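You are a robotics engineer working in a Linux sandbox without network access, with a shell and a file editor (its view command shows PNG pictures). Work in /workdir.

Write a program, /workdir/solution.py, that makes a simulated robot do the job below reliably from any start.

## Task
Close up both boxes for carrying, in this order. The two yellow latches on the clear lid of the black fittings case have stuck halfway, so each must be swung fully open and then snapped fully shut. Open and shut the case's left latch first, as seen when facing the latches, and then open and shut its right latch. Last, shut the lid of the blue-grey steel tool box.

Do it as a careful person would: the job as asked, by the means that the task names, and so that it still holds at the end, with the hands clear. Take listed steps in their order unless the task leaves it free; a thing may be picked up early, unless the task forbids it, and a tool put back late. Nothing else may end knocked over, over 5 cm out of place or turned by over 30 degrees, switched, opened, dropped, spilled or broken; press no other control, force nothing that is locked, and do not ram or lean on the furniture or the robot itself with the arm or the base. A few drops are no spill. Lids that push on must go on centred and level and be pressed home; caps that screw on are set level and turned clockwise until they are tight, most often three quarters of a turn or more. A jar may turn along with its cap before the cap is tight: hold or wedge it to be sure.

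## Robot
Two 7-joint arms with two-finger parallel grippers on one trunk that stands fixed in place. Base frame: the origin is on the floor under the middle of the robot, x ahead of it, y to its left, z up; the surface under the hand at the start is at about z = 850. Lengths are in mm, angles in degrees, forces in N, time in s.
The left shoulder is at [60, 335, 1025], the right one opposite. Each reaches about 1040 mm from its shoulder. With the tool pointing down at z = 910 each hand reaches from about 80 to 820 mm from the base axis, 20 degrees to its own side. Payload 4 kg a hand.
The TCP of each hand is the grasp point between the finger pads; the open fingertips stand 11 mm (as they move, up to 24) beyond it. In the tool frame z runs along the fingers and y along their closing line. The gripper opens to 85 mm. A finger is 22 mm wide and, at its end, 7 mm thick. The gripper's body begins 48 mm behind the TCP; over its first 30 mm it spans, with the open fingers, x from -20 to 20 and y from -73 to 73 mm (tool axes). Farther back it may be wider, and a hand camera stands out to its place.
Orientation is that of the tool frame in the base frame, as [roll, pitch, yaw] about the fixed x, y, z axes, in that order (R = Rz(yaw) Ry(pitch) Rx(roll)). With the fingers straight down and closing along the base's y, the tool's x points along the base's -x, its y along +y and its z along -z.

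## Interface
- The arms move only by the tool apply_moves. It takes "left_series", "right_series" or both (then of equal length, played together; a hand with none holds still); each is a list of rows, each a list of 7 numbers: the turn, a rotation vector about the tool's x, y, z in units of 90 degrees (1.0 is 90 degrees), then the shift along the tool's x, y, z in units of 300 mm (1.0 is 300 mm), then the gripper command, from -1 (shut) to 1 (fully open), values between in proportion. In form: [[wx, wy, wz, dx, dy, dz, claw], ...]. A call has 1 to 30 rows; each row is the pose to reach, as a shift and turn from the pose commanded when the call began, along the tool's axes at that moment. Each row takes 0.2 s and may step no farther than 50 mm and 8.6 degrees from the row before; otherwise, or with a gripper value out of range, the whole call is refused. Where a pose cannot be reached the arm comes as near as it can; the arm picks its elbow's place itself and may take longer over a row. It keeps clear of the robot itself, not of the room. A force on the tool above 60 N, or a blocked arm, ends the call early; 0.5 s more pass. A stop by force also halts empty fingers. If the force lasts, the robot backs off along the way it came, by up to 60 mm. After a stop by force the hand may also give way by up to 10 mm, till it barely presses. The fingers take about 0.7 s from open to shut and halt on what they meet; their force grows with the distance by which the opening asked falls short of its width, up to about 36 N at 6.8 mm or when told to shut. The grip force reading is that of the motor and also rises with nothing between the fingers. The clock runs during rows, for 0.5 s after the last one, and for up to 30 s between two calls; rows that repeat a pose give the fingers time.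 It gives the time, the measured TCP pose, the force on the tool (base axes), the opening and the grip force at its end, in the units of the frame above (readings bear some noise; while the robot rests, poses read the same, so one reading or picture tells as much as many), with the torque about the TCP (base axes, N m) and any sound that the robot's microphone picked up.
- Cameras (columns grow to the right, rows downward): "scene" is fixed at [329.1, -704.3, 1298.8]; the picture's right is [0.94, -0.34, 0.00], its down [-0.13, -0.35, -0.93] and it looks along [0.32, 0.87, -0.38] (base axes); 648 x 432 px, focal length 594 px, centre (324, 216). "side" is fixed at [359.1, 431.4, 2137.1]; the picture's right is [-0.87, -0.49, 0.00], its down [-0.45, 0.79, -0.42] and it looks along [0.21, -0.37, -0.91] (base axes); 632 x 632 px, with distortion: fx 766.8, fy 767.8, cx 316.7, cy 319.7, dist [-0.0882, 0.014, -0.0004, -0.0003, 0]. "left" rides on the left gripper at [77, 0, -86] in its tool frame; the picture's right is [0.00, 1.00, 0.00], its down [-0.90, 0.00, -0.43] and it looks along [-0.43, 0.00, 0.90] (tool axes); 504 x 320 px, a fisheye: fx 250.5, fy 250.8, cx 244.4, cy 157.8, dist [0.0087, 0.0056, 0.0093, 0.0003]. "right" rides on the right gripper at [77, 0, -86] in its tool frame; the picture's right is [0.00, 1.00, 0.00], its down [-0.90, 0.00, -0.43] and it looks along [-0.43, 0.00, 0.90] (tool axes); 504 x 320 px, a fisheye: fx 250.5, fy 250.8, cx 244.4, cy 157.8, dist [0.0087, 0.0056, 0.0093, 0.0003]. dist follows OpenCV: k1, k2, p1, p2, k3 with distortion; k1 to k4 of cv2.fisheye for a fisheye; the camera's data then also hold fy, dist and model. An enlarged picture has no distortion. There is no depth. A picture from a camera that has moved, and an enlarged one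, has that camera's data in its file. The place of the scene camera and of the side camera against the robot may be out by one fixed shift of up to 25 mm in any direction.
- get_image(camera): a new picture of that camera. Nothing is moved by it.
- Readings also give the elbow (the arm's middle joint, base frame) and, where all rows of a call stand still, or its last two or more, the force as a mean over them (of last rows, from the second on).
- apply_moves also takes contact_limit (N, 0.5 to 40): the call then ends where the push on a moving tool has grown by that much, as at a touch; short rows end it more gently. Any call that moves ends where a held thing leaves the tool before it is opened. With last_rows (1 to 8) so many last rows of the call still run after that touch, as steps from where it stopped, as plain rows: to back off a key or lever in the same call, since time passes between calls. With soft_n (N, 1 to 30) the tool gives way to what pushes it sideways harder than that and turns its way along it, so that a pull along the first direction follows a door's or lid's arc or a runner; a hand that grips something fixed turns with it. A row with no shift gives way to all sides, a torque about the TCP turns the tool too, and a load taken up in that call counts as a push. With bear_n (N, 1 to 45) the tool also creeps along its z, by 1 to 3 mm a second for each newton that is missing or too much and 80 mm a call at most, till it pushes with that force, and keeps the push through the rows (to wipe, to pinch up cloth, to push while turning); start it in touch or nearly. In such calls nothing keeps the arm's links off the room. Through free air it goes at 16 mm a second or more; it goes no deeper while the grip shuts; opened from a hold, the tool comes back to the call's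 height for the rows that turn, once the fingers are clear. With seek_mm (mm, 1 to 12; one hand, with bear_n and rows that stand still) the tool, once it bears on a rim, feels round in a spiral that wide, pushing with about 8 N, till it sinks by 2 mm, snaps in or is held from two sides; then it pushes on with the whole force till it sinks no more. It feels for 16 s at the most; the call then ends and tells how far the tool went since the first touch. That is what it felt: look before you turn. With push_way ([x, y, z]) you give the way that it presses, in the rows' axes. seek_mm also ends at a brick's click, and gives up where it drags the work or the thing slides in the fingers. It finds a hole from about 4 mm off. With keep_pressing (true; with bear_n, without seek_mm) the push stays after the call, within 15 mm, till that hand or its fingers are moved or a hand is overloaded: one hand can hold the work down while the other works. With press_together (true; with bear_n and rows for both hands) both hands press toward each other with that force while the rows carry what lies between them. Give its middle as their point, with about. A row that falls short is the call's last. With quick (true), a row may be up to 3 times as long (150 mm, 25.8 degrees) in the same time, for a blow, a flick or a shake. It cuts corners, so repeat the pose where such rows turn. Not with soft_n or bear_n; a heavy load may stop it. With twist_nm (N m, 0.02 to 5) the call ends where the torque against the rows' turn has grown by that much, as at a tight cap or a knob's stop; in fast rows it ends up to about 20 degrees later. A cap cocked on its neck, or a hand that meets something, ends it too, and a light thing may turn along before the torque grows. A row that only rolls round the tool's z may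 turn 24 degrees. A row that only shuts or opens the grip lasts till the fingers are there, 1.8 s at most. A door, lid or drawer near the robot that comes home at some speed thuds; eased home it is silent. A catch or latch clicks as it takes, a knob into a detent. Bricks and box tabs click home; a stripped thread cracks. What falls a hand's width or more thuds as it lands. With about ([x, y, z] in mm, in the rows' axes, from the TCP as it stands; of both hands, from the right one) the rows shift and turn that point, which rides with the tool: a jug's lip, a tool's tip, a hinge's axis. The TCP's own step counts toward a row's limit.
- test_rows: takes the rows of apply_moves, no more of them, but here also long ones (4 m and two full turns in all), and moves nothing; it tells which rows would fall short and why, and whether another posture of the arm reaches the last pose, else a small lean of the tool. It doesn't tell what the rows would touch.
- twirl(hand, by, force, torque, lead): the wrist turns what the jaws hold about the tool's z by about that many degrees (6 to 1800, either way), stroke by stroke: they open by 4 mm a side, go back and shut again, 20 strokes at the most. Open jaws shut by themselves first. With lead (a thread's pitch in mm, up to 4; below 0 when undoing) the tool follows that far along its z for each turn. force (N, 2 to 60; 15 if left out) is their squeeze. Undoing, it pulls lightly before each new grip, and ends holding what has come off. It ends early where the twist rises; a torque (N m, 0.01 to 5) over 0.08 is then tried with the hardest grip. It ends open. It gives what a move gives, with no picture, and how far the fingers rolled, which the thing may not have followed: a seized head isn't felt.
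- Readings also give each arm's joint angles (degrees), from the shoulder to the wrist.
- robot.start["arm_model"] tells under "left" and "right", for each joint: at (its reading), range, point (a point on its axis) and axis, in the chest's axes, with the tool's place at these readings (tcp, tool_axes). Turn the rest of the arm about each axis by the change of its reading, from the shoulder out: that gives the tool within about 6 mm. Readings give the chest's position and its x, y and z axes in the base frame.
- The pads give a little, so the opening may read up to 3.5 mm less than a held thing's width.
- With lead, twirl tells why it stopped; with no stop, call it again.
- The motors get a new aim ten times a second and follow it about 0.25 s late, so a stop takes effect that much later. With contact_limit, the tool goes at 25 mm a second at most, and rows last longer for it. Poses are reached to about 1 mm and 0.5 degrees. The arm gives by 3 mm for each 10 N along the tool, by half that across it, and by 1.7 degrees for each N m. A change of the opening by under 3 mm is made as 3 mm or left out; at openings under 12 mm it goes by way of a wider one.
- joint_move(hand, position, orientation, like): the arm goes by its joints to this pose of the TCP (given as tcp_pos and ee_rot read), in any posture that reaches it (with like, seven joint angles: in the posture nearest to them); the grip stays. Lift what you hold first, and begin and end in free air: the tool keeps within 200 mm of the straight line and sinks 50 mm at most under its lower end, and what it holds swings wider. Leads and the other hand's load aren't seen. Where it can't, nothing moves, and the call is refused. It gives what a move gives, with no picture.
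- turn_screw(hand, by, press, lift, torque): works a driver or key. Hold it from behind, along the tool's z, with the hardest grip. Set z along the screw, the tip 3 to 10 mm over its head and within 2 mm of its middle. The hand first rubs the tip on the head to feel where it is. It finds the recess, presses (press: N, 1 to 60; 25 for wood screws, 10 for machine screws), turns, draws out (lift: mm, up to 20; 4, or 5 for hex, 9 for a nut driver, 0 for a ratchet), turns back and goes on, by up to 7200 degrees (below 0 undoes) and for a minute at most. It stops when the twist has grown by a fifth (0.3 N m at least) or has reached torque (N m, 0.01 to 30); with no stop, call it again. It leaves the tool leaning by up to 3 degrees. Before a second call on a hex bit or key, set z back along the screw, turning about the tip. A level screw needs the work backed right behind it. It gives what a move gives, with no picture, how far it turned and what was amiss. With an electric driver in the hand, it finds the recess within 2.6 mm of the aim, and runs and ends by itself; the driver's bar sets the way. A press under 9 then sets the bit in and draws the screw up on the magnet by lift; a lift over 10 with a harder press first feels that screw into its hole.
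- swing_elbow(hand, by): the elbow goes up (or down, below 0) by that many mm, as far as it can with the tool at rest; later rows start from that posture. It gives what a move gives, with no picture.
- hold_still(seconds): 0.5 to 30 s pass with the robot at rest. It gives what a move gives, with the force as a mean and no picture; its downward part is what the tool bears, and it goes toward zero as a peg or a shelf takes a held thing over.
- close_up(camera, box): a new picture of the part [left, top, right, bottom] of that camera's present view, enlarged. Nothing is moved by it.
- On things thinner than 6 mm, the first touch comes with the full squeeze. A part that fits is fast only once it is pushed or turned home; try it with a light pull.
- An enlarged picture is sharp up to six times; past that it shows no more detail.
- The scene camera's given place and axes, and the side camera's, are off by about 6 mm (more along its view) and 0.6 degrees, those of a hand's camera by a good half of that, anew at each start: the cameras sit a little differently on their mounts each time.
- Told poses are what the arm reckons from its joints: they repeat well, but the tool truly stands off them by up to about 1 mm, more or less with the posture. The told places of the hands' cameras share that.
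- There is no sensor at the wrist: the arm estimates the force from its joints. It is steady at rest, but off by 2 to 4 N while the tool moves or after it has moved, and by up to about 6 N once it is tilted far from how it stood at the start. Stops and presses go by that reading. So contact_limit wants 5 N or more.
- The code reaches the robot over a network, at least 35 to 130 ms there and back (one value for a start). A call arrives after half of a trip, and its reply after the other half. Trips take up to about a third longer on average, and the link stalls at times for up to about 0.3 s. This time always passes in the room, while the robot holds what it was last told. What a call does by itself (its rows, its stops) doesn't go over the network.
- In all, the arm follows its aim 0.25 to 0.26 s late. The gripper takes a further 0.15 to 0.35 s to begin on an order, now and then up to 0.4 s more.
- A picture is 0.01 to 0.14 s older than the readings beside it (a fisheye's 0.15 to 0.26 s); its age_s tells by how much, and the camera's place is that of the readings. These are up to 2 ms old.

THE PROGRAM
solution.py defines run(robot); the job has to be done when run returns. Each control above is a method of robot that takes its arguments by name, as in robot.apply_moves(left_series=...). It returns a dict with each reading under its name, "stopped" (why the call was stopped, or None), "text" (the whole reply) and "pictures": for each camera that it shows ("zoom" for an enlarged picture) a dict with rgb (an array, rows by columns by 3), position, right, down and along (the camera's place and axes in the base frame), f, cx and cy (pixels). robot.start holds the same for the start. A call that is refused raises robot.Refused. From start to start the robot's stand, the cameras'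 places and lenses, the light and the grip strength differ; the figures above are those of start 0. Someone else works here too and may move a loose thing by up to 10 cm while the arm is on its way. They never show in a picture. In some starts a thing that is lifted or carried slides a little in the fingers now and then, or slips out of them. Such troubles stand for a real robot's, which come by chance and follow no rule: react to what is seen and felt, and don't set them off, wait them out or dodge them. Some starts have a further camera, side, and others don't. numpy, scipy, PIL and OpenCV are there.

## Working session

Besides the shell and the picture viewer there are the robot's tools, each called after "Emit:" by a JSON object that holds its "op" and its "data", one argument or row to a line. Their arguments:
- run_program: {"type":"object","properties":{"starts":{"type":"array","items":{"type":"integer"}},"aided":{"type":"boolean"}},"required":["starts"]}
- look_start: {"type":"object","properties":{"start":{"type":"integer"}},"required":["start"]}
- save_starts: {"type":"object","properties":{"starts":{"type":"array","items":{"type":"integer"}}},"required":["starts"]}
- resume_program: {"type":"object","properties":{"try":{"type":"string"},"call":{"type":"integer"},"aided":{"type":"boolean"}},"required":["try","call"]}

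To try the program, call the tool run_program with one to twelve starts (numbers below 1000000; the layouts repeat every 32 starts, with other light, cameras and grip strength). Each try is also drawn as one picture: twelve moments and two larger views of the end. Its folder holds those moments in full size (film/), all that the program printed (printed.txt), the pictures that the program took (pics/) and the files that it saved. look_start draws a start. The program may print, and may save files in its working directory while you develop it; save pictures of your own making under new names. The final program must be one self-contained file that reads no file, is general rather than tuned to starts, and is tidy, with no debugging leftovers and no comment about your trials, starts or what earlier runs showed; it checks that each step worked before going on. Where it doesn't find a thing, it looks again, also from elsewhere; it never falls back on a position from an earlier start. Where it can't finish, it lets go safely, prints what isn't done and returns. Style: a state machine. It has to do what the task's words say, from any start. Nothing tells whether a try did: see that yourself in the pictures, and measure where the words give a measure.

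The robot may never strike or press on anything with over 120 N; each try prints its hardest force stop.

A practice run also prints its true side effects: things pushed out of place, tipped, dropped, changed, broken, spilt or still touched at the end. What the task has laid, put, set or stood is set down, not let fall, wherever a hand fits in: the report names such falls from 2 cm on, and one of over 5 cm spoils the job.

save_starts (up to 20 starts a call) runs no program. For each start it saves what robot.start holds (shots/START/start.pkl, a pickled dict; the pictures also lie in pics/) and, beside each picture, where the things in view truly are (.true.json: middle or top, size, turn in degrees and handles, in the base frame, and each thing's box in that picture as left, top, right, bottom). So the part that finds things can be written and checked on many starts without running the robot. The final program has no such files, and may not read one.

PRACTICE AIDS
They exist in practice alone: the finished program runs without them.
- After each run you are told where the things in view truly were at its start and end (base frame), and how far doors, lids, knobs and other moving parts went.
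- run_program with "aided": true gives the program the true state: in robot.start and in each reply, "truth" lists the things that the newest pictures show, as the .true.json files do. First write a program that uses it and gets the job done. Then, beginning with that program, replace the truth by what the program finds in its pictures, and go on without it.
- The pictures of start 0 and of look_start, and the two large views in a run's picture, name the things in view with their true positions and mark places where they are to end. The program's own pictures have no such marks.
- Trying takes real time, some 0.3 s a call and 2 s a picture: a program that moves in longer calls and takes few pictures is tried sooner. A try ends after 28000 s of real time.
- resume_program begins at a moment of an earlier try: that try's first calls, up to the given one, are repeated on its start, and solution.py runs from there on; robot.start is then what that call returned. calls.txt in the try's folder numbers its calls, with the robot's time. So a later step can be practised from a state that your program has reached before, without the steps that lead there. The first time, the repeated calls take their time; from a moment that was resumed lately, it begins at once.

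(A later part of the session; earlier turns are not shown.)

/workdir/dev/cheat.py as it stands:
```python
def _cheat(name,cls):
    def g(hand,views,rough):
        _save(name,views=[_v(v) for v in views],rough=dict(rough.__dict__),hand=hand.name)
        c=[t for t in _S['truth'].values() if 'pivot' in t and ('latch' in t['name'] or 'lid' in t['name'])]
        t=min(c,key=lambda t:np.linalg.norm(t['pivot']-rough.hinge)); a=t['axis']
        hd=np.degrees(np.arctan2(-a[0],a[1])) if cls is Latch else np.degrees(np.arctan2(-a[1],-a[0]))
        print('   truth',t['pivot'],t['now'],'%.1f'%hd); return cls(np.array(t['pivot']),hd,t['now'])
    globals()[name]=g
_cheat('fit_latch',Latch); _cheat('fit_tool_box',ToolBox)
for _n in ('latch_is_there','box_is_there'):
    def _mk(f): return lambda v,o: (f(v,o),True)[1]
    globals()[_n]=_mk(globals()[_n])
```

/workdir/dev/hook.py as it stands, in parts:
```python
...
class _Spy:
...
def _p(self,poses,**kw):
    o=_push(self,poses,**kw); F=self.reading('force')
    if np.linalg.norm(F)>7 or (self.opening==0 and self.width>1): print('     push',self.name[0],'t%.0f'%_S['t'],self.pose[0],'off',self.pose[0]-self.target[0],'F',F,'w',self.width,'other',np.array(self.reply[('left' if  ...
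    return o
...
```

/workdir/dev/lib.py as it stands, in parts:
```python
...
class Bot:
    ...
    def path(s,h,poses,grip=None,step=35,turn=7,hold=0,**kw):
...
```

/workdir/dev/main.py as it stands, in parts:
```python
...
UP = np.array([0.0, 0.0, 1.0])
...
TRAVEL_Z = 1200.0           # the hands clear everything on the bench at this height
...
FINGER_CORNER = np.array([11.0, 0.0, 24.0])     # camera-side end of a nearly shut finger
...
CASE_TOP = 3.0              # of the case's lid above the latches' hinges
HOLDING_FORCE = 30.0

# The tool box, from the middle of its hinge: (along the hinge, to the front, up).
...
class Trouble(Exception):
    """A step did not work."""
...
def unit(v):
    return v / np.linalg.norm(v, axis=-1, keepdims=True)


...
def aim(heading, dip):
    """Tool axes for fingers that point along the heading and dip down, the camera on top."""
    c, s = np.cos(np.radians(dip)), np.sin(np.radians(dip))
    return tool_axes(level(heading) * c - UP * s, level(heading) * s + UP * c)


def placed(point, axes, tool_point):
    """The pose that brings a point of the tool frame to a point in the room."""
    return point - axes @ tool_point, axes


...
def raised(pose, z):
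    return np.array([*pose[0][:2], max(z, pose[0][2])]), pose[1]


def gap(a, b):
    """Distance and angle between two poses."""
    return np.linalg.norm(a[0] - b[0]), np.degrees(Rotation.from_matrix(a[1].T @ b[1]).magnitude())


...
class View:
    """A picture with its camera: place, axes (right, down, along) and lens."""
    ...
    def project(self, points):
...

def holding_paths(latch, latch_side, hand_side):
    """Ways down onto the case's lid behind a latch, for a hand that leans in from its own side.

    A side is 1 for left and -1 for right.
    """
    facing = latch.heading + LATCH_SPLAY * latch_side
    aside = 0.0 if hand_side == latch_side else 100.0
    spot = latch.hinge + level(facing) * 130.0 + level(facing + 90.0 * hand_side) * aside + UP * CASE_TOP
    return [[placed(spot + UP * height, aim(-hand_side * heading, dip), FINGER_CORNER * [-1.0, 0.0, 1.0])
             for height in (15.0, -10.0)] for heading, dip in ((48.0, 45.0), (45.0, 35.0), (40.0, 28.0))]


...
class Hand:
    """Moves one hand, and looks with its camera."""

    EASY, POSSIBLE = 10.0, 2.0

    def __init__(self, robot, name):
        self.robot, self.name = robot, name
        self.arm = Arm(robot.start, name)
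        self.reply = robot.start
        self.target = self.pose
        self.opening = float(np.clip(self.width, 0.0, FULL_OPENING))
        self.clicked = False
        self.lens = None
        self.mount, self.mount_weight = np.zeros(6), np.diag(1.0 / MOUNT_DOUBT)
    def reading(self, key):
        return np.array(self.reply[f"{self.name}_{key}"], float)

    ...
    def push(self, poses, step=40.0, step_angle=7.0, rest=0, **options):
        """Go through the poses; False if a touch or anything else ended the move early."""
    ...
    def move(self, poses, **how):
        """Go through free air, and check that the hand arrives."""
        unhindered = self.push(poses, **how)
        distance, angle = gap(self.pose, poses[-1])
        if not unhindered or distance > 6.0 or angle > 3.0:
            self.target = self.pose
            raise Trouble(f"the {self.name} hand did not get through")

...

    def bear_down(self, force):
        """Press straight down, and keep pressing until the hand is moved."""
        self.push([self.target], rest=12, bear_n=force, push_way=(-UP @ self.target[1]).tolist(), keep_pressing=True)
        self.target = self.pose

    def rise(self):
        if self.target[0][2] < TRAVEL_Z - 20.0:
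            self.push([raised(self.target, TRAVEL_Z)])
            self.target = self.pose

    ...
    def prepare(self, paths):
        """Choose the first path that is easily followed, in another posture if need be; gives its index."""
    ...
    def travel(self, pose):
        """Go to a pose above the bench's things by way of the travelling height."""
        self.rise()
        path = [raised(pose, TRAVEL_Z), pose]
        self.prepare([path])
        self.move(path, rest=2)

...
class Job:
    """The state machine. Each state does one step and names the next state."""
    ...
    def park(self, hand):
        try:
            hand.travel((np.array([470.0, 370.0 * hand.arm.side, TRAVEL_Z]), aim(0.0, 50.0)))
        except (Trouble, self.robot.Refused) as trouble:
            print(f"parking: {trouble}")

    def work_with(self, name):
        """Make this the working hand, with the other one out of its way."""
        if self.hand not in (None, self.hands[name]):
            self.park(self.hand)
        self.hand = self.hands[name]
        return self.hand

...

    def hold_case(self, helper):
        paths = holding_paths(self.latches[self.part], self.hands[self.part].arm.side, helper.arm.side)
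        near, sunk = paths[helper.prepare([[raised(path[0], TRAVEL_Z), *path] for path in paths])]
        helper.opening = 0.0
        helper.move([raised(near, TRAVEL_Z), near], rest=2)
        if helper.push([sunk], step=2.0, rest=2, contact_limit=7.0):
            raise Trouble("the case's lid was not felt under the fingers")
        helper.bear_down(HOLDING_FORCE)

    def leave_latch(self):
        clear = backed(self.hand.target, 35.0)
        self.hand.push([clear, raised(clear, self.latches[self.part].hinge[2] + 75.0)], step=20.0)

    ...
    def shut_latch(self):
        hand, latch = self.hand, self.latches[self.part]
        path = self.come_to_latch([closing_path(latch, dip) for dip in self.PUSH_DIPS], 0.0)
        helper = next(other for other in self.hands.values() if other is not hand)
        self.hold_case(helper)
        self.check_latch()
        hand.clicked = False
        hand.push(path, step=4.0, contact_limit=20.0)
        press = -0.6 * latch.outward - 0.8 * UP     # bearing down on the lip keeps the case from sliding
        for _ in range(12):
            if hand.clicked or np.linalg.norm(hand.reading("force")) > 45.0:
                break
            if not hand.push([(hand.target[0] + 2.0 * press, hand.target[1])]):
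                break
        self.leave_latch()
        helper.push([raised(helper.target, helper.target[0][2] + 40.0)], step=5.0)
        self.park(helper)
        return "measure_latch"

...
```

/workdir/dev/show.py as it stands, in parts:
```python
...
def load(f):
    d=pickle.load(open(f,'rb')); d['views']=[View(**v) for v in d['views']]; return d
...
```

```bash
cd /workdir; tail -2 runs/011_start4/calls.txt; cat > dev/x3.py <<'E'

import pickle as _pk
def inventory(robot,name):
    o=robot.get_image(camera='side'); p=o['pictures']['side']
    v=View(None,np.array(p['position']),np.array([p['right'],p['down'],p['along']]),np.array([p['f'],p['f']]),np.array([p['cx'],p['cy']]),None)
    items={}
    for x in range(640,1100,85):
        for y in range(-440,120,85):
            u=v.project(np.array([x,y,880.])); box=np.clip([u[0]-24,u[1]-24,u[0]+24,u[1]+24],0,631).astype(int).tolist()
            try: o=robot.close_up(camera='side',box=box)
            except robot.Refused as e: print(e); continue
            for t in o.get('truth',[]): items[t['name'],tuple(t['centre'])]=t
    _pk.dump(list(items.values()),open(name,'wb')); print(len(items))
def run(robot):
    j=Job(robot)
    j.park(j.hands['left']); j.hands['right'].travel((np.array([380.,-480,1200]),aim(-30,60)))
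    inventory(robot,'inv.pkl')
E
cat dev/main.py dev/x3.py > solution.py
```

```text
138 260.0 s apply_moves
139 261.4 s apply_moves
```

Emit:
{"op": "run_program", "data": {
  "starts": [4],
  "aided": true
}}

```text
start 4: the program ran to its end; ended at 20 s after 47 calls; force stops 0; side effects: none; picture: runs/016_start4/film.png
truly, at the start (base frame, mm): left case latch middle [588.0, -46.0, 919.0], turned to 40.0 degrees (shut 0.0, open 80.0); right case latch middle [586.0, -350.0, 919.0], turned to 40.0 degrees (shut 0.0, open 80.0); tool box lid middle [724.0, 310.0, 1018.0], turned to 105.0 degrees (shut 0.0, open 105.0); 22x15x22 mm reducing tee middle [639.0, -68.0, 893.0], turned -128.0 degrees; 22x18x22 mm reducing tee middle [658.0, 0.0, 889.0], turned -169.0 degrees; cardboard strip middle [574.0, -92.0, 851.0], turned -77.0 degrees; 22 mm equal tee middle [647.0, -37.0, 871.0], turned -88.0 degrees; marker pen middle [680.0, 109.0, 863.0], turned 2.0 degrees; 22x15x18 mm reducing tee middle [681.0, -62.0, 878.0], turned -90.0 degrees; pliers middle [686.0, 157.0, 862.0], turned 2.0 degrees; 15x18x22 mm reducing tee middle [647.0, -91.0, 866.0], turned 96.0 degrees
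truly, at the end (base frame, mm): left case latch middle [588.0, -46.0, 919.0], turned to 40.0 degrees (shut 0.0, open 80.0); right case latch middle [586.0, -350.0, 919.0], turned to 40.0 degrees (shut 0.0, open 80.0); tool box lid middle [724.0, 310.0, 1018.0], turned to 105.0 degrees (shut 0.0, open 105.0); stop end middle [566.0, 383.0, 873.0], turned 30.0 degrees; stop end middle [563.0, 421.0, 873.0], turned -10.0 degrees; stop end middle [566.0, 459.0, 873.0], turned -50.0 degrees; stop end tray middle [565.0, 440.0, 858.0], turned -88.0 degrees; stop end middle [563.0, 497.0, 873.0], turned -90.0 degrees; crimp button middle [706.0, 460.0, 926.0], slid to -0.0 (shut 0.0, open 3.0); pipe stub middle [565.0, 590.0, 913.0], turned -135.0 degrees; pipe stub middle [565.0, 630.0, 913.0], turned -120.0 degrees; 22 mm equal cross middle [653.0, -389.0, 889.0], turned -73.0 degrees; pipe stub middle [565.0, 670.0, 913.0], turned -105.0 degrees; crimper power switch middle [706.0, 620.0, 931.0], turned to 0.0 degrees (shut 0.0, open 60.0); adjustable spanner middle [710.0, 234.0, 862.0], turned 1.0 degrees; 22x18 mm reducing cross middle [659.0, -390.0, 865.0], turned -43.0 degrees
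truly, parts that move: left case latch turns from 0 (shut) to 80 (open) degrees: 40 at the start, 40 to 40 on the way, 40 at the end; right case latch turns from 0 (shut) to 80 (open) degrees: 40 at the start, 40 to 40 on the way, 40 at the end; tool box lid turns from 0 (shut) to 105 (open) degrees: 105 at the start, 105 to 105 on the way, 105 at the end; crimp button slides from 0 (shut) to 3 (open) mm: -0 at the start, -0 to -0 on the way, -0 at the end; crimper power switch turns from 0 (shut) to 60 (open) degrees: 0 at the start, 0 to 0 on the way, 0 at the end; left crimper jaw slides from 0 (shut) to 15 (open) mm: 0 at the start, 0 to 0 on the way, 0 at the end
the box must be [left, top, right, bottom]
the box must be [left, top, right, bottom]
16
```

Emit:
{"op": "resume_program", "data": {
  "try": "011_start4",
  "call": 139,
  "aided": true
}}

```text
start 4: the program ran to its end; ended at 268 s after 45 calls; force stops 0; side effects: tee was pushed out of place; picture: runs/017_start4/film.png
truly, at the start (base frame, mm): left case latch middle [588.0, -46.0, 919.0], turned to 40.0 degrees (shut 0.0, open 80.0); right case latch middle [586.0, -350.0, 919.0], turned to 40.0 degrees (shut 0.0, open 80.0); tool box lid middle [724.0, 310.0, 1018.0], turned to 105.0 degrees (shut 0.0, open 105.0); 22x15x22 mm reducing tee middle [639.0, -68.0, 893.0], turned -128.0 degrees; 22x18x22 mm reducing tee middle [658.0, 0.0, 889.0], turned -169.0 degrees; cardboard strip middle [574.0, -92.0, 851.0], turned -77.0 degrees; 22 mm equal tee middle [647.0, -37.0, 871.0], turned -88.0 degrees; marker pen middle [680.0, 109.0, 863.0], turned 2.0 degrees; 22x15x18 mm reducing tee middle [681.0, -62.0, 878.0], turned -90.0 degrees; pliers middle [686.0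, 157.0, 862.0], turned 2.0 degrees; 15x18x22 mm reducing tee middle [647.0, -91.0, 866.0], turned 96.0 degrees
truly, at the end (base frame, mm): left case latch middle [602.0, -46.0, 913.0], turned to -0.0 degrees (shut 0.0, open 80.0); right case latch middle [597.0, -347.0, 913.0], turned to -0.0 degrees (shut 0.0, open 80.0); tool box lid middle [728.0, 176.0, 918.0], turned to -0.0 degrees (shut 0.0, open 105.0); stop end middle [566.0, 383.0, 873.0], turned 30.0 degrees; stop end middle [563.0, 421.0, 873.0], turned -10.0 degrees; stop end middle [566.0, 459.0, 873.0], turned -50.0 degrees; stop end tray middle [565.0, 440.0, 858.0], turned -88.0 degrees; stop end middle [563.0, 497.0, 873.0], turned -90.0 degrees; crimp button middle [706.0, 460.0, 926.0], slid to -0.0 (shut 0.0, open 3.0); pipe stub middle [565.0, 590.0, 913.0], turned -135.0 degrees; pipe stub middle [565.0, 630.0, 913.0], turned -120.0 degrees; 22 mm equal cross middle [656.0, -388.0, 889.0], turned -75.0 degrees; pipe stub middle [565.0, 670.0, 913.0], turned -105.0 degrees; crimper power switch middle [706.0, 620.0, 931.0], turned to 0.0 degrees (shut 0.0, open 60.0); adjustable spanner middle [710.0, 234.0, 862.0], turned 1.0 degrees; pipe stand middle [565.0, 650.0, 867.0], turned -90.0 degrees
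truly, parts that move: left case latch turns from 0 (shut) to 80 (open) degrees: 40 at the start, -0 to 80 on the way, -0 at the end; right case latch turns from 0 (shut) to 80 (open) degrees: 40 at the start, -0 to 80 on the way, -0 at the end; tool box lid turns from 0 (shut) to 105 (open) degrees: 105 at the start, -0 to 105 on the way, -0 at the end; crimp button slides from 0 (shut) to 3 (open) mm: -0 at the start, -0 to -0 on the way, -0 at the end; crimper power switch turns from 0 (shut) to 60 (open) degrees: 0 at the start, 0 to 0 on the way, 0 at the end; left crimper jaw slides from 0 (shut) to 15 (open) mm: 0 at the start, 0 to 0 on the way, 0 at the end
the box must be [left, top, right, bottom]
the box must be [left, top, right, bottom]
16
```

```bash
cd /workdir; cat > dev/x3.py <<'E'

import pickle as _pk
def inventory(robot,j,name):
    items={}
    x0=[t for t in robot.start['truth'] if 'right case latch' in t['name']][0]['pivot']
    for hn,ys in (('right',(-20,50,120,190)),('left',(400,330,260))):
        h=j.hands[hn]; j.work_with(hn); first=True
        for k,y in enumerate(ys):
            for x in (50,130,210,290,370)[::1-2*(k%2)]:
                pose=(np.array([x0[0]+x,x0[1]+y,1000 if y<350 else 1010]),aim(-10 if hn=='left' else 10,40))
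                try:
                    if first: h.travel(pose); first=False
                    else: h.push([pose]); h.target=h.pose
                except Trouble as e: print(e); continue
                o=robot.get_image(camera=hn)
                for t in o.get('truth',[]): items[t['name'],tuple(t['centre'])]=t
    _pk.dump(list(items.values()),open(name,'wb')); print(len(items))
def run(robot):
    j=Job(robot)
    j.park(j.hands['left'])
    inventory(robot,j,'inv.pkl')
E
cat dev/main.py dev/x3.py > solution.py
```

```text
(no output)
```

Emit:
{"op": "run_program", "data": {
  "starts": [4],
  "aided": true
}}

```text
start 4: the program ran to its end; ended at 66 s after 75 calls; force stops 0; side effects: none; picture: runs/018_start4/film.png
truly, at the start (base frame, mm): left case latch middle [588.0, -46.0, 919.0], turned to 40.0 degrees (shut 0.0, open 80.0); right case latch middle [586.0, -350.0, 919.0], turned to 40.0 degrees (shut 0.0, open 80.0); tool box lid middle [724.0, 310.0, 1018.0], turned to 105.0 degrees (shut 0.0, open 105.0); 22x15x22 mm reducing tee middle [639.0, -68.0, 893.0], turned -128.0 degrees; 22x18x22 mm reducing tee middle [658.0, 0.0, 889.0], turned -169.0 degrees; cardboard strip middle [574.0, -92.0, 851.0], turned -77.0 degrees; 22 mm equal tee middle [647.0, -37.0, 871.0], turned -88.0 degrees; marker pen middle [680.0, 109.0, 863.0], turned 2.0 degrees; 22x15x18 mm reducing tee middle [681.0, -62.0, 878.0], turned -90.0 degrees; pliers middle [686.0, 157.0, 862.0], turned 2.0 degrees; 15x18x22 mm reducing tee middle [647.0, -91.0, 866.0], turned 96.0 degrees
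truly, at the end (base frame, mm): left case latch middle [588.0, -46.0, 919.0], turned to 40.0 degrees (shut 0.0, open 80.0); right case latch middle [586.0, -350.0, 919.0], turned to 40.0 degrees (shut 0.0, open 80.0); tool box lid middle [724.0, 310.0, 1018.0], turned to 105.0 degrees (shut 0.0, open 105.0); 22x18x15 mm reducing tee middle [908.0, -51.0, 898.0], turned 180.0 degrees; case divider middle [909.0, -94.0, 880.0], turned -90.0 degrees; 18 mm equal tee middle [908.0, -135.0, 886.0], turned -179.0 degrees; 15x18x15 mm reducing tee middle [828.0, -69.0, 897.0], turned -180.0 degrees; case divider middle [909.0, -23.0, 880.0], turned -90.0 degrees; 22x18x18 mm reducing tee middle [908.0, -122.0, 865.0], turned 180.0 degrees; 15 mm equal tee middle [911.0, -65.0, 862.0], turned 176.0 degrees; case divider middle [826.0, -95.0, 880.0], turned -90.0 degrees; case divider middle [909.0, -165.0, 880.0], turned -90.0 degrees; 15 mm straight coupling middle [823.0, -75.0, 878.0], turned 158.0 degrees; 22 mm equal tee middle [825.0, -132.0, 888.0], turned -179.0 degrees; 18x22x18 mm reducing tee middle [827.0, -46.0, 877.0], turned -178.0 degrees; 22 mm equal elbow middle [902.0, 12.0, 886.0], turned -15.0 degrees
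truly, parts that move: left case latch turns from 0 (shut) to 80 (open) degrees: 40 at the start, 40 to 40 on the way, 40 at the end; right case latch turns from 0 (shut) to 80 (open) degrees: 40 at the start, 40 to 40 on the way, 40 at the end; tool box lid turns from 0 (shut) to 105 (open) degrees: 105 at the start, 105 to 105 on the way, 105 at the end; crimp button slides from 0 (shut) to 3 (open) mm: -0 at the start, -0 to -0 on the way, -0 at the end; crimper power switch turns from 0 (shut) to 60 (open) degrees: 0 at the start, 0 to 0 on the way, 0 at the end; left crimper jaw slides from 0 (shut) to 15 (open) mm: 0 at the start, 0 to 0 on the way, 0 at the end; case lid turns from 0 (shut) to 186 (open) degrees: -0 at the start, -0 to -0 on the way, -0 at the end
parking: the right arm cannot change its posture (it found no way there; nothing moved)
98
```

Emit:
{"op": "resume_program", "data": {
  "try": "011_start4",
  "call": 139,
  "aided": true
}}

```text
start 4: the program ran to its end; ended at 321 s after 75 calls; force stops 0; side effects: tee was pushed out of place; picture: runs/019_start4/film.png
truly, at the start (base frame, mm): left case latch middle [588.0, -46.0, 919.0], turned to 40.0 degrees (shut 0.0, open 80.0); right case latch middle [586.0, -350.0, 919.0], turned to 40.0 degrees (shut 0.0, open 80.0); tool box lid middle [724.0, 310.0, 1018.0], turned to 105.0 degrees (shut 0.0, open 105.0); 22x15x22 mm reducing tee middle [639.0, -68.0, 893.0], turned -128.0 degrees; 22x18x22 mm reducing tee middle [658.0, 0.0, 889.0], turned -169.0 degrees; cardboard strip middle [574.0, -92.0, 851.0], turned -77.0 degrees; 22 mm equal tee middle [647.0, -37.0, 871.0], turned -88.0 degrees; marker pen middle [680.0, 109.0, 863.0], turned 2.0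 degrees; 22x15x18 mm reducing tee middle [681.0, -62.0, 878.0], turned -90.0 degrees; pliers middle [686.0, 157.0, 862.0], turned 2.0 degrees; 15x18x22 mm reducing tee middle [647.0, -91.0, 866.0], turned 96.0 degrees
truly, at the end (base frame, mm): left case latch middle [602.0, -46.0, 913.0], turned to -0.0 degrees (shut 0.0, open 80.0); right case latch middle [597.0, -347.0, 913.0], turned to -0.0 degrees (shut 0.0, open 80.0); tool box lid middle [728.0, 176.0, 918.0], turned to -0.0 degrees (shut 0.0, open 105.0); case divider middle [916.0, -97.0, 880.0], turned -91.0 degrees; 15x18x15 mm reducing tee middle [835.0, -71.0, 896.0], turned 179.0 degrees; 22x18x15 mm reducing tee middle [916.0, -52.0, 881.0], turned 179.0 degrees; 18 mm equal tee middle [915.0, -141.0, 885.0], turned 178.0 degrees; case divider middle [917.0, -26.0, 880.0], turned -91.0 degrees; case divider middle [833.0, -96.0, 880.0], turned -91.0 degrees; 15 mm equal tee middle [919.0, -68.0, 862.0], turned 176.0 degrees; 22x18x18 mm reducing tee middle [915.0, -125.0, 865.0], turned 179.0 degrees; 15 mm straight coupling middle [830.0, -76.0, 878.0], turned 158.0 degrees; 22 mm equal tee middle [831.0, -134.0, 888.0], turned -179.0 degrees; 18x22x18 mm reducing tee middle [835.0, -48.0, 877.0], turned -178.0 degrees; case divider middle [915.0, -168.0, 880.0], turned -91.0 degrees; case divider middle [834.0, -25.0, 880.0], turned -91.0 degrees
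truly, parts that move: left case latch turns from 0 (shut) to 80 (open) degrees: 40 at the start, -0 to 40 on the way, -0 at the end; right case latch turns from 0 (shut) to 80 (open) degrees: 40 at the start, -0 to 40 on the way, -0 at the end; tool box lid turns from 0 (shut) to 105 (open) degrees: 105 at the start, -0 to 105 on the way, -0 at the end; crimp button slides from 0 (shut) to 3 (open) mm: -0 at the start, -0 to -0 on the way, -0 at the end; case lid turns from 0 (shut) to 186 (open) degrees: -0 at the start, -0 to -0 on the way, -0 at the end
95
```

```bash
cd /workdir; cat > dev/inv.py <<'E'
import pickle,sys,numpy as np
a=pickle.load(open(sys.argv[1]+'/inv.pkl','rb')); b=pickle.load(open(sys.argv[2]+'/inv.pkl','rb'))
for t in a:
    if 'yaw' not in t: continue
    c=[u for u in b if u['name']==t['name']]
    if not c: print('missing',t['name'],t['centre']); continue
    u=min(c,key=lambda u:np.linalg.norm(np.subtract(u['centre'],t['centre'])-[5,0,0]))
    d=np.subtract(u['centre'],t['centre']); dy=(u['yaw']-t['yaw']+180)%360-180; dt=u['tilt']-t['tilt']
    if abs(d[2])>2 or abs(dy)>5 or abs(dt)>5 or np.linalg.norm(d)>12: print(t['name'],t['centre'],t['yaw'],t['tilt'],'->',d,dy,dt)
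E
python3 dev/inv.py runs/018_start4 runs/019_start4
```

```text
22x22x15 mm reducing tee [744.0, -341.0, 891.0] 179.0 8 -> [ 2. -4. -3.] 1.0 -6
22 mm equal tee [741.0, -349.0, 869.0] -180.0 166 -> [ 4.  1. -4.] 0.0 14
18x22x18 mm reducing tee [908.0, -334.0, 901.0] 178.0 11 -> [ 5. -2. -4.] 0.0 7
22x15 mm pipe reducer [917.0, -406.0, 887.0] 172.0 5 -> [ 3. -1. -5.] 0.0 89
18x15 mm pipe reducer [899.0, -423.0, 879.0] 164.0 90 -> [ 2. -1. -3.] 1.0 6
18 mm straight coupling [919.0, -400.0, 864.0] 176.0 51 -> [4. 8. 0.] 1.0 54
22x15 mm reducing elbow [922.0, -188.0, 870.0] -85.0 150 -> [ 6. -4. -2.] -1.0 6
22x18x15 mm reducing tee [908.0, -51.0, 898.0] 180.0 15 -> [  8.  -1. -17.] -1.0 -8
22 mm equal tee [745.0, -134.0, 888.0] -158.0 14 -> [10. -1. -3.] 0.0 -9
18 mm equal tee [739.0, -123.0, 866.0] 177.0 8 -> [ 7.  0. -3.] -1.0 -8
22x15x22 mm reducing tee [639.0, -68.0, 893.0] -128.0 12 -> [14. -5. -3.] -1.0 -1
22x18x22 mm reducing tee [658.0, 0.0, 889.0] -169.0 12 -> [ 10.   1. -13.] -4.0 20
18 mm equal elbow [731.0, 10.0, 881.0] -1.0 1 -> [ 6. -1. -2.] -10.0 8
missing marker pen [680.0, 109.0, 863.0]
missing pliers [686.0, 157.0, 862.0]
missing tape measure [807.0, 134.0, 870.0]
```

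```bash
cd /workdir; python3 - <<'E'
s=open('dev/main.py').read()
a=s.index('    def bear_down(self, force):'); b=s.index('    def rise(self):')
s=s[:a]+'''    def lean_on(self, pose, force):
        """Touch down at a pose and build up a force on what is there, as far as the arm's give allows."""
        unloaded = self.reading("force")
        self.push([(pose[0] + 4.0 * unit(force), pose[1])], step=2.0)
        for _ in range(8):
            missing = force + self.reading("force") - unloaded
            if np.linalg.norm(missing) < 2.0 or gap(self.pose, self.target)[0] > 20.0:
                break
            shift = np.clip(missing * self.GIVE, -5.0, 5.0)
            if gap(self.pose, pose)[0] > 10.0 or not self.push([(self.target[0] + shift, self.target[1])]):
                break
        if (unloaded - self.reading("force")) @ unit(force) < np.linalg.norm(force) / 2:
            raise Trouble(f"the {self.name} hand found nothing to press on")

'''+s[b:]
s=s.replace('''    EASY, POSSIBLE = 10.0, 2.0
''','''    EASY, POSSIBLE = 10.0, 2.0
    GIVE = np.array([0.3, 0.3, 0.7])    # somewhat less than the outstretched arm gives, in mm for each N
''')
s=s.replace('''HOLDING_FORCE = 30.0
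''','')
s=s.replace('''    return [[placed(spot + UP * height, aim(-hand_side * heading, dip), FINGER_CORNER * [-1.0, 0.0, 1.0])
             for height in (15.0, -10.0)] for heading, dip in ((48.0, 45.0), (45.0, 35.0), (40.0, 28.0))]
''','''    return [placed(spot, aim(-hand_side * heading, dip), FINGER_CORNER * [-1.0, 0.0, 1.0])
            for heading, dip in ((48.0, 45.0), (45.0, 35.0), (40.0, 28.0))]
''')
s=s.replace('''def holding_paths(latch, latch_side, hand_side):
    """Ways down onto the case's lid behind a latch, for a hand that leans in from its own side.''','''def holding_poses(latch, latch_side, hand_side):
    """Poses with the fingertips on the case's lid behind a latch, for a hand that comes from its own side.''')
a=s.index('    def hold_case(self, helper):'); b=s.index('    def leave_latch(self):')
s=s[:a]+'''    def hold_case(self, helper):
        """Hold the case down and draw it against the coming push, so that it neither slides nor jolts."""
        latch = self.latches[self.part]
        poses = holding_poses(latch, self.hands[self.part].arm.side, helper.arm.side)
        pose = poses[helper.prepare([[raised(pose, TRAVEL_Z), pose] for pose in poses])]
        helper.opening = 0.0
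        helper.move([raised(pose, TRAVEL_Z), raised(pose, pose[0][2] + 12.0)], rest=2)
        helper.lean_on(pose, 6.0 * latch.outward - 19.0 * UP)

'''+s[b:]
s=s.replace('''        press = -0.6 * latch.outward - 0.8 * UP     # bearing down on the lip keeps the case from sliding
        for _ in range(12):
            if hand.clicked or np.linalg.norm(hand.reading("force")) > 45.0:
''','''        press = -0.33 * latch.outward - 0.94 * UP   # mostly down on the lip, which the bench takes
        while not hand.clicked:
            if np.linalg.norm(hand.reading("force")) > 45.0 or gap(hand.pose, hand.target)[0] > 26.0 or hand.target[0][2] < path[-1][0][2] - 30.0:
''')
s=s.replace('''        helper.push([raised(helper.target, helper.target[0][2] + 40.0)], step=5.0)
''','''        helper.push([helper.pose, raised(helper.pose, helper.pose[0][2] + 15.0)], step=5.0)
''')
open('dev/main.py','w').write(s)
h=open('dev/hook.py').read()
h=h.replace('''def run(robot):
    Job(_Spy(robot)).run()''','''def run(robot):
    j=Job(_Spy(robot)); j.run()
    if 'truth' in robot.start and _TEE:
        x0=[t for t in robot.start['truth'] if 'right case latch' in t['name']][0]['pivot']
        h=j.work_with('left'); h.travel((np.array([x0[0]+270,x0[1]+300,1000]),aim(-20,35)))
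        print('TEES',[(t['name'][:8],t['centre'][2],t['tilt']) for t in robot.get_image(camera='left')['truth'] if 'tee' in t['name'] and t['centre'][2]>875])
_TEE=True''')
h=h.replace("if np.linalg.norm(F)>7 or (self.opening==0 and self.width>1):","if gap(self.pose,self.target)[0]>2.5 or (self.opening==0 and self.width>1):")
open('dev/hook.py','w').write(h)
E
cat dev/main.py dev/hook.py dev/cheat.py > solution.py; python3 -c "import ast;ast.parse(open('solution.py').read())"
```

```text
(no output)
```

Emit:
{"op": "run_program", "data": {
  "starts": [4,6,7],
  "aided": true
}}

```text
start 4: the program ran to its end; ended at 293 s after 160 calls; force stops 0; side effects: none; picture: runs/020_start4/film.png
truly, at the start (base frame, mm): left case latch middle [588.0, -46.0, 919.0], turned to 40.0 degrees (shut 0.0, open 80.0); right case latch middle [586.0, -350.0, 919.0], turned to 40.0 degrees (shut 0.0, open 80.0); tool box lid middle [724.0, 310.0, 1018.0], turned to 105.0 degrees (shut 0.0, open 105.0); 22x15x22 mm reducing tee middle [639.0, -68.0, 893.0], turned -128.0 degrees; 22x18x22 mm reducing tee middle [658.0, 0.0, 889.0], turned -169.0 degrees; cardboard strip middle [574.0, -92.0, 851.0], turned -77.0 degrees; 22 mm equal tee middle [647.0, -37.0, 871.0], turned -88.0 degrees; marker pen middle [680.0, 109.0, 863.0], turned 2.0 degrees; 22x15x18 mm reducing tee middle [681.0, -62.0, 878.0], turned -90.0 degrees; pliers middle [686.0, 157.0, 862.0], turned 2.0 degrees; 15x18x22 mm reducing tee middle [647.0, -91.0, 866.0], turned 96.0 degrees
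truly, at the end (base frame, mm): left case latch middle [595.0, -47.0, 913.0], turned to -0.0 degrees (shut 0.0, open 80.0); right case latch middle [593.0, -348.0, 913.0], turned to -0.0 degrees (shut 0.0, open 80.0); tool box lid middle [727.0, 178.0, 918.0], turned to -0.0 degrees (shut 0.0, open 105.0); 22x18x15 mm reducing tee middle [908.0, -51.0, 896.0], turned -179.0 degrees; 15x18x15 mm reducing tee middle [828.0, -69.0, 897.0], turned 180.0 degrees; 18x22x18 mm reducing tee middle [827.0, -46.0, 877.0], turned -178.0 degrees; case divider middle [826.0, -23.0, 880.0], turned -90.0 degrees; case divider middle [909.0, -23.0, 880.0], turned -90.0 degrees; 15 mm straight coupling middle [823.0, -75.0, 878.0], turned 159.0 degrees; case divider middle [826.0, -95.0, 880.0], turned -90.0 degrees; case divider middle [909.0, -95.0, 880.0], turned -90.0 degrees; 22 mm equal elbow middle [902.0, 12.0, 886.0], turned -15.0 degrees; 22x18 mm reducing elbow middle [843.0, 9.0, 877.0], turned 171.0 degrees; 18 mm equal elbow middle [814.0, 12.0, 879.0], turned -3.0 degrees; 15 mm equal tee middle [911.0, -65.0, 862.0], turned 176.0 degrees; 15 mm straight coupling middle [882.0, 8.0, 862.0], turned -93.0 degrees
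truly, parts that move: left case latch turns from 0 (shut) to 80 (open) degrees: 40 at the start, -0 to 80 on the way, -0 at the end; right case latch turns from 0 (shut) to 80 (open) degrees: 40 at the start, -0 to 80 on the way, -0 at the end; tool box lid turns from 0 (shut) to 105 (open) degrees: 105 at the start, -0 to 105 on the way, -0 at the end; crimp button slides from 0 (shut) to 3 (open) mm: -0 at the start, -0 to -0 on the way, -0 at the end; crimper power switch turns from 0 (shut) to 60 (open) degrees: 0 at the start, 0 to 0 on the way, 0 at the end; left crimper jaw slides from 0 (shut) to 15 (open) mm: 0 at the start, 0 to 0 on the way, 0 at the end; case lid turns from 0 (shut) to 186 (open) degrees: -0 at the start, -0 to -0 on the way, -0 at the end; right crimper jaw slides from 0 (shut) to 15 (open) mm: 0 at the start, 0 to 0 on the way, 0 at the end
[ 1.1  0.5 -0.1] [ 470.9  369.6 1199.1]
     push r t145 [ 568.4 -352.9 1002.8] off [ 0.2 -0.8  2.8] F [ 0.2  0.8 -0.7] w 58.3 other [ 1.2  0.5 -0.1] [ 470.7  369.7 1199.2]
measure_latch right t 145.3
   truth [598.0, -347.0, 925.0] 79.9 9.7
shut_latch right t 156.4
     push l t169 [ 718.7 -239.   951.3] off [ 0.9 -0.7  4.3] F [2.4 1.5 4.6] w 0.0 other [ 1.7  1.2 -0.1] [ 548.1 -355.2  975.1]
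     push l t170 [ 718.5 -238.9  951.2] off [ 2.4 -0.5  9.2] F [3.4 1.3 7. ] w 0.0 other [ 1.8  1.3 -0.1] [ 548.  -355.2  975.2]
     push l t171 [ 718.4 -238.8  951.1] off [ 3.6 -0.2 14.1] F [ 3.   2.6 10.1] w 0.0 other [1.7 1.2 0. ] [ 548.  -355.1  975.3]
     push l t172 [ 718.3 -238.7  951. ] off [ 5.1 -0.3 19. ] F [ 3.3  3.4 14.2] w 0.0 other [ 1.7  1.2 -0.1] [ 547.9 -355.1  975.3]
     push l t172 [ 718.1 -238.5  950.6] off [ 6.3 -0.6 21.4] F [ 6.8  1.  15.6] w 0.0 other [ 1.7  1.4 -0.1] [ 547.9 -355.1  975.3]
     push r t179 [ 566.5 -353.2  921.6] off [-0.1 -0.8  2.8] F [-1.6 -0.1  1.4] w 0.0 other [ 6.5  1.3 15.7] [ 718.1 -238.5  950.6]
     push r t180 [ 566.7 -353.1  920.2] off [-0.6 -0.8  3.3] F [-3.6 -0.8  3.1] w 0.0 other [ 6.7  1.1 15.7] [ 718.1 -238.5  950.6]
     push r t180 [ 566.5 -352.9  919.4] off [-1.4 -0.7  4.3] F [-5.6 -0.5  5.6] w 0.0 other [ 6.9  1.  15.6] [ 718.1 -238.5  950.6]
     push r t181 [ 566.8 -352.9  919. ] off [-1.8 -0.8  5.8] F [-7.3 -0.2  9.5] w 0.0 other [ 7.1  0.8 15.4] [ 718.1 -238.5  950.6]
   [apply_moves 181.7]  | click
     push r t182 [ 568.  -353.2  917. ] off [-1.2 -1.3  5.7] F [-6.3 -0.3  9.3] w 0.0 other [ 7.1  0.9 15.6] [ 718.1 -238.5  950.6]
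measure_latch right t 192.2
   truth [598.0, -347.0, 925.0] -0.0 9.7
find_box lid t 202.2
     posture right [ 470. -370. 1200.] [-82. -22. -42. 102. -43.  65.  46.]
measure_box lid t 217.6
   truth [727.0, 281.0, 917.0] 105.0 1.7
lower_lid lid t 230.0
     posture left [ 634.1  382.2 1200. ] [-42.  26.  -6. 100. -91.  77.  40.]
   [joint_move 238.8]  | thud
lower lid: the fingers missed the handle
clear_hands lid t 257.1
find_box lid t 260.7
     posture left [ 480.  290. 1200.] [-60. -24. -41. 106. -35.  51.  28.]
measure_box lid t 266.4
   truth [727.0, 283.0, 917.0] -0.0 1.1
     posture left [ 470.  370. 1200.] [-82. -22. -42. 102. -43.  65.  46.]
Both latches were swung open and snapped shut, and the tool box's lid is shut.
     posture left [ 868.  -47. 1200.] [28. 55.  6. 14.  1. 56. -7.]
TEES [('22x18x15', 896.0, 18), ('15x18x15', 897.0, 171), ('18x22x18', 877.0, 42)]

start 6: the program crashed; ended at 324 s after 165 calls; force stops 0; side effects: none; picture: runs/020_start6/film.png
truly, at the start (base frame, mm): left case latch middle [638.0, -46.0, 919.0], turned to 40.0 degrees (shut 0.0, open 80.0); right case latch middle [636.0, -349.0, 919.0], turned to 40.0 degrees (shut 0.0, open 80.0); tool box lid middle [774.0, 310.0, 1018.0], turned to 105.0 degrees (shut 0.0, open 105.0); 22x18x22 mm reducing tee middle [708.0, 0.0, 889.0], turned -169.0 degrees; cardboard strip middle [624.0, -92.0, 851.0], turned -77.0 degrees; 22x15x22 mm reducing tee middle [689.0, -68.0, 893.0], turned -128.0 degrees; 22 mm equal tee middle [697.0, -37.0, 871.0], turned -88.0 degrees; pliers middle [736.0, 157.0, 862.0], turned 2.0 degrees; marker pen middle [730.0, 110.0, 863.0], turned 2.0 degrees; 22x18 mm reducing cross middle [707.0, -309.0, 891.0],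 turned -126.0 degrees; 22x15x22 mm reducing tee middle [717.0, -135.0, 884.0], turned -69.0 degrees; 18x22x22 mm reducing tee middle [719.0, -248.0, 865.0], turned -103.0 degrees; 22x15x18 mm reducing tee middle [731.0, -62.0, 878.0], turned -90.0 degrees; 22x18 mm reducing cross middle [703.0, -319.0, 868.0], turned -52.0 degrees; 15x18x22 mm reducing tee middle [697.0, -91.0, 866.0], turned 96.0 degrees; stop end middle [616.0, 383.0, 873.0], turned 30.0 degrees
truly, at the end (base frame, mm): left case latch middle [644.0, -48.0, 913.0], turned to -0.0 degrees (shut 0.0, open 80.0); right case latch middle [643.0, -349.0, 913.0], turned to -0.0 degrees (shut 0.0, open 80.0); tool box lid middle [778.0, 177.0, 918.0], turned to -0.0 degrees (shut 0.0, open 105.0); stop end middle [616.0, 383.0, 873.0], turned 30.0 degrees; stop end middle [613.0, 421.0, 873.0], turned -10.0 degrees; stop end middle [616.0, 459.0, 873.0], turned -50.0 degrees; stop end tray middle [615.0, 440.0, 858.0], turned -88.0 degrees; stop end middle [613.0, 497.0, 873.0], turned -90.0 degrees; 22 mm equal cross middle [704.0, -389.0, 889.0], turned -74.0 degrees; pipe stub middle [615.0, 590.0, 913.0], turned -135.0 degrees; 22x18 mm reducing cross middle [707.0, -309.0, 890.0], turned -125.0 degrees; crimp button middle [756.0, 460.0, 926.0], slid to -0.0 (shut 0.0, open 3.0); 22x18 mm reducing cross middle [704.0, -319.0, 867.0], turned -52.0 degrees; 22x18 mm reducing cross middle [710.0, -390.0, 865.0], turned -43.0 degrees; pipe stub middle [615.0, 630.0, 913.0], turned -120.0 degrees; 18x22x22 mm reducing tee middle [719.0, -249.0, 865.0], turned -103.0 degrees
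truly, parts that move: left case latch turns from 0 (shut) to 80 (open) degrees: 40 at the start, -0 to 80 on the way, -0 at the end; right case latch turns from 0 (shut) to 80 (open) degrees: 40 at the start, -0 to 80 on the way, -0 at the end; tool box lid turns from 0 (shut) to 105 (open) degrees: 105 at the start, -0 to 105 on the way, -0 at the end; crimp button slides from 0 (shut) to 3 (open) mm: -0 at the start, -0 to -0 on the way, -0 at the end; case lid turns from 0 (shut) to 186 (open) degrees: -0 at the start, -0 to -0 on the way, -0 at the end; right crimper jaw slides from 0 (shut) to 15 (open) mm: 0 at the start, 0 to 0 on the way, 0 at the end; crimper power switch turns from 0 (shut) to 60 (open) degrees: 0 at the start, 0 to 0 on the way, 0 at the end; left crimper jaw slides from 0 (shut) to 15 (open) mm: 0 at the start, 0 to 0 on the way, 0 at the end
t198 [ 764.8 -238.1  948.5] off [ 3.8  0.1 18.3] F [-0.7  6.8 13. ] w 0.0 other [ 2.9 -1.  -1.3] [ 598.3 -356.   975.7]
     push l t199 [ 764.5 -237.8  948.3] off [ 4.7 -0.  22.8] F [-0.6  7.1 16. ] w 0.0 other [ 2.9 -0.9 -1.4] [ 598.2 -356.   975.7]
     push r t207 [ 617.3 -353.9  918.7] off [-0.6 -0.7  3.6] F [-5.4  0.3  6.4] w 0.0 other [ 0.2  6.5 15.8] [ 764.5 -237.9  948.3]
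     push r t208 [ 617.5 -353.8  918.4] off [-1.1 -0.7  5.2] F [-6.8  0.5  9.3] w 0.0 other [ 0.3  6.4 15.8] [ 764.5 -237.9  948.3]
   [apply_moves 208.5]  | click
     push r t208 [ 619.1 -353.8  916.5] off [-0.1 -0.8  5.2] F [-6.5  0.7  8.6] w 0.0 other [ 0.2  6.5 15.9] [ 764.6 -237.9  948.3]
measure_latch right t 219.6
   truth [648.0, -348.0, 925.0] -0.0 9.8
find_box lid t 230.9
     posture right [ 470. -370. 1200.] [-82. -22. -42. 102. -43.  65.  46.]
measure_box lid t 244.8
   truth [777.0, 281.0, 917.0] 105.0 1.7
lower_lid lid t 257.3
     posture left [ 684.1  382.2 1200. ] [-54.  35. -33.  91. -83.  61.  36.]
     push l t281 [ 723.6  344.6 1009.3] off [-0.6 -0.1  0.7] F [-2.5  7.2  4.1] w 8.2 other [ 2.5 -0.2  0. ] [ 470.  -370.7 1199.5]
     push l t290 [728.3 185.5 959. ] off [-0.7  0.4 -3.4] F [ 1.5  3.8 -1.8] w 8.2 other [ 1.7 -0.5  0. ] [ 470.3 -370.9 1199.4]
   [apply_moves 296.2]  | thud
     push l t298 [728.3 183.2 956.3] off [-0.8  3.2  7.6] F [-5.7 10.5 10. ] w 8.2 other [ 1.7 -0.8 -0.1] [ 469.8 -370.5 1199.7]
     push l t301 [728.3 183.2 956.3] off [-0.8  3.2  7.6] F [-1.8  5.3  2.2] w 21.4 other [ 1.4 -0.5  0.1] [ 470.1 -370.7 1199.5]
measure_box lid t 302.6
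   truth [777.0, 281.0, 917.0] -0.0 1.7
     posture left [ 470.  370. 1200.] [-82. -22. -42. 102. -43.  65.  46.]
Both latches were swung open and snapped shut, and the tool box's lid is shut.
Traceback (most recent call last):
  File "solution.py", line 1035, in run
    h=j.work_with('left'); h.travel((np.array([x0[0]+270,x0[1]+300,1000]),aim(-20,35)))
                           ~~~~~~~~^^^^^^^^^^^^^^^^^^^^^^^^^^^^^^^^^^^^^^^^^^^^^^^^^^^^
  File "solution.py", line 726, in travel
    self.prepare([path])
    ~~~~~~~~~~~~^^^^^^^^
  File "solution.py", line 718, in prepare
    raise Trouble(f"it is out of the {self.name} arm's reach")
<run_path>.Trouble: it is out of the left arm's reach

start 7: the program ran to its end; ended at 341 s after 168 calls; force stops 0; side effects: none; picture: runs/020_start7/film.png
truly, at the start (base frame, mm): left case latch middle [538.0, -46.0, 919.0], turned to 40.0 degrees (shut 0.0, open 80.0); right case latch middle [536.0, -349.0, 919.0], turned to 40.0 degrees (shut 0.0, open 80.0); tool box lid middle [674.0, 310.0, 1018.0], turned to 105.0 degrees (shut 0.0, open 105.0); 22x18 mm reducing cross middle [607.0, -309.0, 891.0], turned -126.0 degrees; cardboard strip middle [524.0, -92.0, 851.0], turned -77.0 degrees; 18x22x22 mm reducing tee middle [619.0, -248.0, 865.0], turned -103.0 degrees; 22x15x22 mm reducing tee middle [617.0, -135.0, 884.0], turned -69.0 degrees; 22x18 mm reducing cross middle [603.0, -319.0, 868.0], turned -52.0 degrees; 22 mm equal cross middle [603.0, -388.0, 889.0], turned -73.0 degrees; 22x15x22 mm reducing tee middle [589.0, -68.0, 893.0], turned -128.0 degrees; 15x22x15 mm reducing tee middle [621.0, -144.0, 864.0], turned -93.0 degrees; 22 mm straight coupling middle [664.0, -270.0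, 885.0], turned -90.0 degrees; 15x18x22 mm reducing tee middle [597.0, -91.0, 866.0], turned 96.0 degrees; 22x18 mm reducing cross middle [609.0, -390.0, 865.0], turned -43.0 degrees; 22x18x22 mm reducing tee middle [608.0, 0.0, 889.0], turned -169.0 degrees; 22x15 mm reducing elbow middle [675.0, -191.0, 885.0], turned 1.0 degrees
truly, at the end (base frame, mm): left case latch middle [545.0, -47.0, 913.0], turned to -0.0 degrees (shut 0.0, open 80.0); right case latch middle [543.0, -348.0, 913.0], turned to -0.0 degrees (shut 0.0, open 80.0); tool box lid middle [678.0, 177.0, 918.0], turned to -0.0 degrees (shut 0.0, open 105.0); 22x18x15 mm reducing tee middle [858.0, -51.0, 896.0], turned -179.0 degrees; 15x18x15 mm reducing tee middle [778.0, -69.0, 897.0], turned 180.0 degrees; 18x22x18 mm reducing tee middle [777.0, -46.0, 877.0], turned -178.0 degrees; case divider middle [776.0, -23.0, 880.0], turned -90.0 degrees; case divider middle [859.0, -23.0, 880.0], turned -90.0 degrees; 15 mm straight coupling middle [773.0, -75.0, 878.0], turned 159.0 degrees; case divider middle [776.0, -94.0, 880.0], turned -90.0 degrees; case divider middle [859.0, -94.0, 880.0], turned -90.0 degrees; 22 mm equal elbow middle [852.0, 13.0, 886.0], turned -15.0 degrees; 22x18 mm reducing elbow middle [793.0, 10.0, 877.0], turned 171.0 degrees; 18 mm equal elbow middle [764.0, 12.0, 879.0], turned -3.0 degrees; 15 mm equal tee middle [861.0, -65.0, 862.0], turned 176.0 degrees; 15 mm straight coupling middle [832.0, 9.0, 862.0], turned -93.0 degrees
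truly, parts that move: left case latch turns from 0 (shut) to 80 (open) degrees: 40 at the start, -0 to 80 on the way, -0 at the end; right case latch turns from 0 (shut) to 80 (open) degrees: 40 at the start, -0 to 80 on the way, -0 at the end; tool box lid turns from 0 (shut) to 105 (open) degrees: 105 at the start, -0 to 105 on the way, -0 at the end; crimp button slides from 0 (shut) to 3 (open) mm: -0 at the start, -0 to -0 on the way, -0 at the end; right crimper jaw slides from 0 (shut) to 15 (open) mm: 0 at the start, 0 to 0 on the way, 0 at the end; case lid turns from 0 (shut) to 186 (open) degrees: -0 at the start, -0 to -0 on the way, -0 at the end; left crimper jaw slides from 0 (shut) to 15 (open) mm: 0 at the start, 0 to 0 on the way, 0 at the end; crimper power switch turns from 0 (shut) to 60 (open) degrees: 0 at the start, 0 to 0 on the way, 0 at the end
7  950.9] off [ 4.2 -1.9  8.9] F [ 5.7 -1.3  4.7] w 0.0 other [ 2.5 -0.5  1.8] [ 498.8 -355.3  975.4]
     push l t196 [ 669.7 -239.6  950.8] off [ 5.4 -1.7 13.8] F [ 6.1 -0.3  8.6] w 0.0 other [ 2.5 -0.4  1.9] [ 498.8 -355.2  975.4]
     push l t197 [ 669.5 -239.5  950.6] off [ 6.4 -1.9 18.6] F [ 8.  -0.9 11.2] w 0.0 other [ 2.5 -0.4  1.8] [ 498.8 -355.2  975.4]
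     push l t198 [ 669.3 -239.7  950.5] off [ 6.8 -2.2 22.7] F [ 5.5  1.9 15.5] w 0.0 other [ 2.5 -0.4  1.8] [ 498.6 -355.1  975.5]
     push r t205 [ 515.9 -352.2  919.2] off [-1.4  0.1  2.3] F [-4.4  0.4  5.4] w 0.0 other [ 5.9  1.5 15.4] [ 669.3 -239.7  950.5]
     push r t206 [ 516.2 -352.2  918.9] off [-1.7 -0.   3.8] F [-7.2  0.   9.2] w 0.0 other [ 5.9  1.4 15.2] [ 669.3 -239.7  950.5]
     push r t207 [ 516.4 -352.2  918.7] off [-2.2 -0.1  5.5] F [-9.3  0.2 13.7] w 0.0 other [ 6.3  1.1 15.1] [ 669.3 -239.7  950.5]
   [apply_moves 207.6]  | click
     push r t208 [ 518.1 -351.8  916.9] off [-1.1  0.1  5.6] F [-8.1 -0.7 14.3] w 0.0 other [ 6.5  0.9 14.6] [ 669.4 -239.7  950.5]
     push l t218 [ 472.4  370.  1198.1] off [ 2.4  0.  -1.9] F [ 2.8 -1.2 -2.2] w 0.0 other [ 2.4 -0.9  0.4] [ 502.6 -354.4  999.9]
measure_latch right t 217.9
   truth [548.0, -347.0, 925.0] -0.0 9.7
find_box lid t 228.1
     posture right [ 470. -370. 1200.] [-82. -22. -42. 102. -43.  65.  46.]
measure_box lid t 245.1
measure box: it is out of the left arm's reach
clear_hands lid t 245.1
find_box lid t 250.8
     posture left [ 480.  290. 1200.] [ 46. -18.  23. 108.  29.  48. -33.]
measure_box lid t 256.4
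measure box: it is out of the left arm's reach
clear_hands lid t 256.4
find_box lid t 262.0
measure_box lid t 264.4
   truth [677.0, 281.0, 917.0] 105.0 1.7
lower_lid lid t 279.4
     push l t299 [ 623.7  344.9 1009.3] off [-0.5  0.2  0.7] F [ 5.  -2.1 -0.3] w 8.1 other [ 3.5 -0.9 -0.6] [ 470.6 -370.4 1199.7]
     push l t307 [628.5 186.2 962.3] off [-0.5  1.1 -0.1] F [ 2.9 -1.8 -6.4] w 8.1 other [ 3.5 -0.9 -0.6] [ 470.8 -370.3 1199.6]
   [apply_moves 313.9] stopped in row 30 (left hand): the force on the tool changed by as much as was asked; the commanded pose now l | thud
     push l t314 [628.5 183.4 955.6] off [0. 0. 0.] F [ 3.4  0.1 -1.5] w 8.1 other [ 3.3 -1.2 -0.2] [ 470.7 -370.2 1199.7]
measure_box lid t 317.5
   truth [677.0, 281.0, 917.0] -0.0 1.7
Both latches were swung open and snapped shut, and the tool box's lid is shut.
TEES [('22x18x15', 896.0, 18), ('15x18x15', 897.0, 171), ('18x22x18', 877.0, 42)]
```

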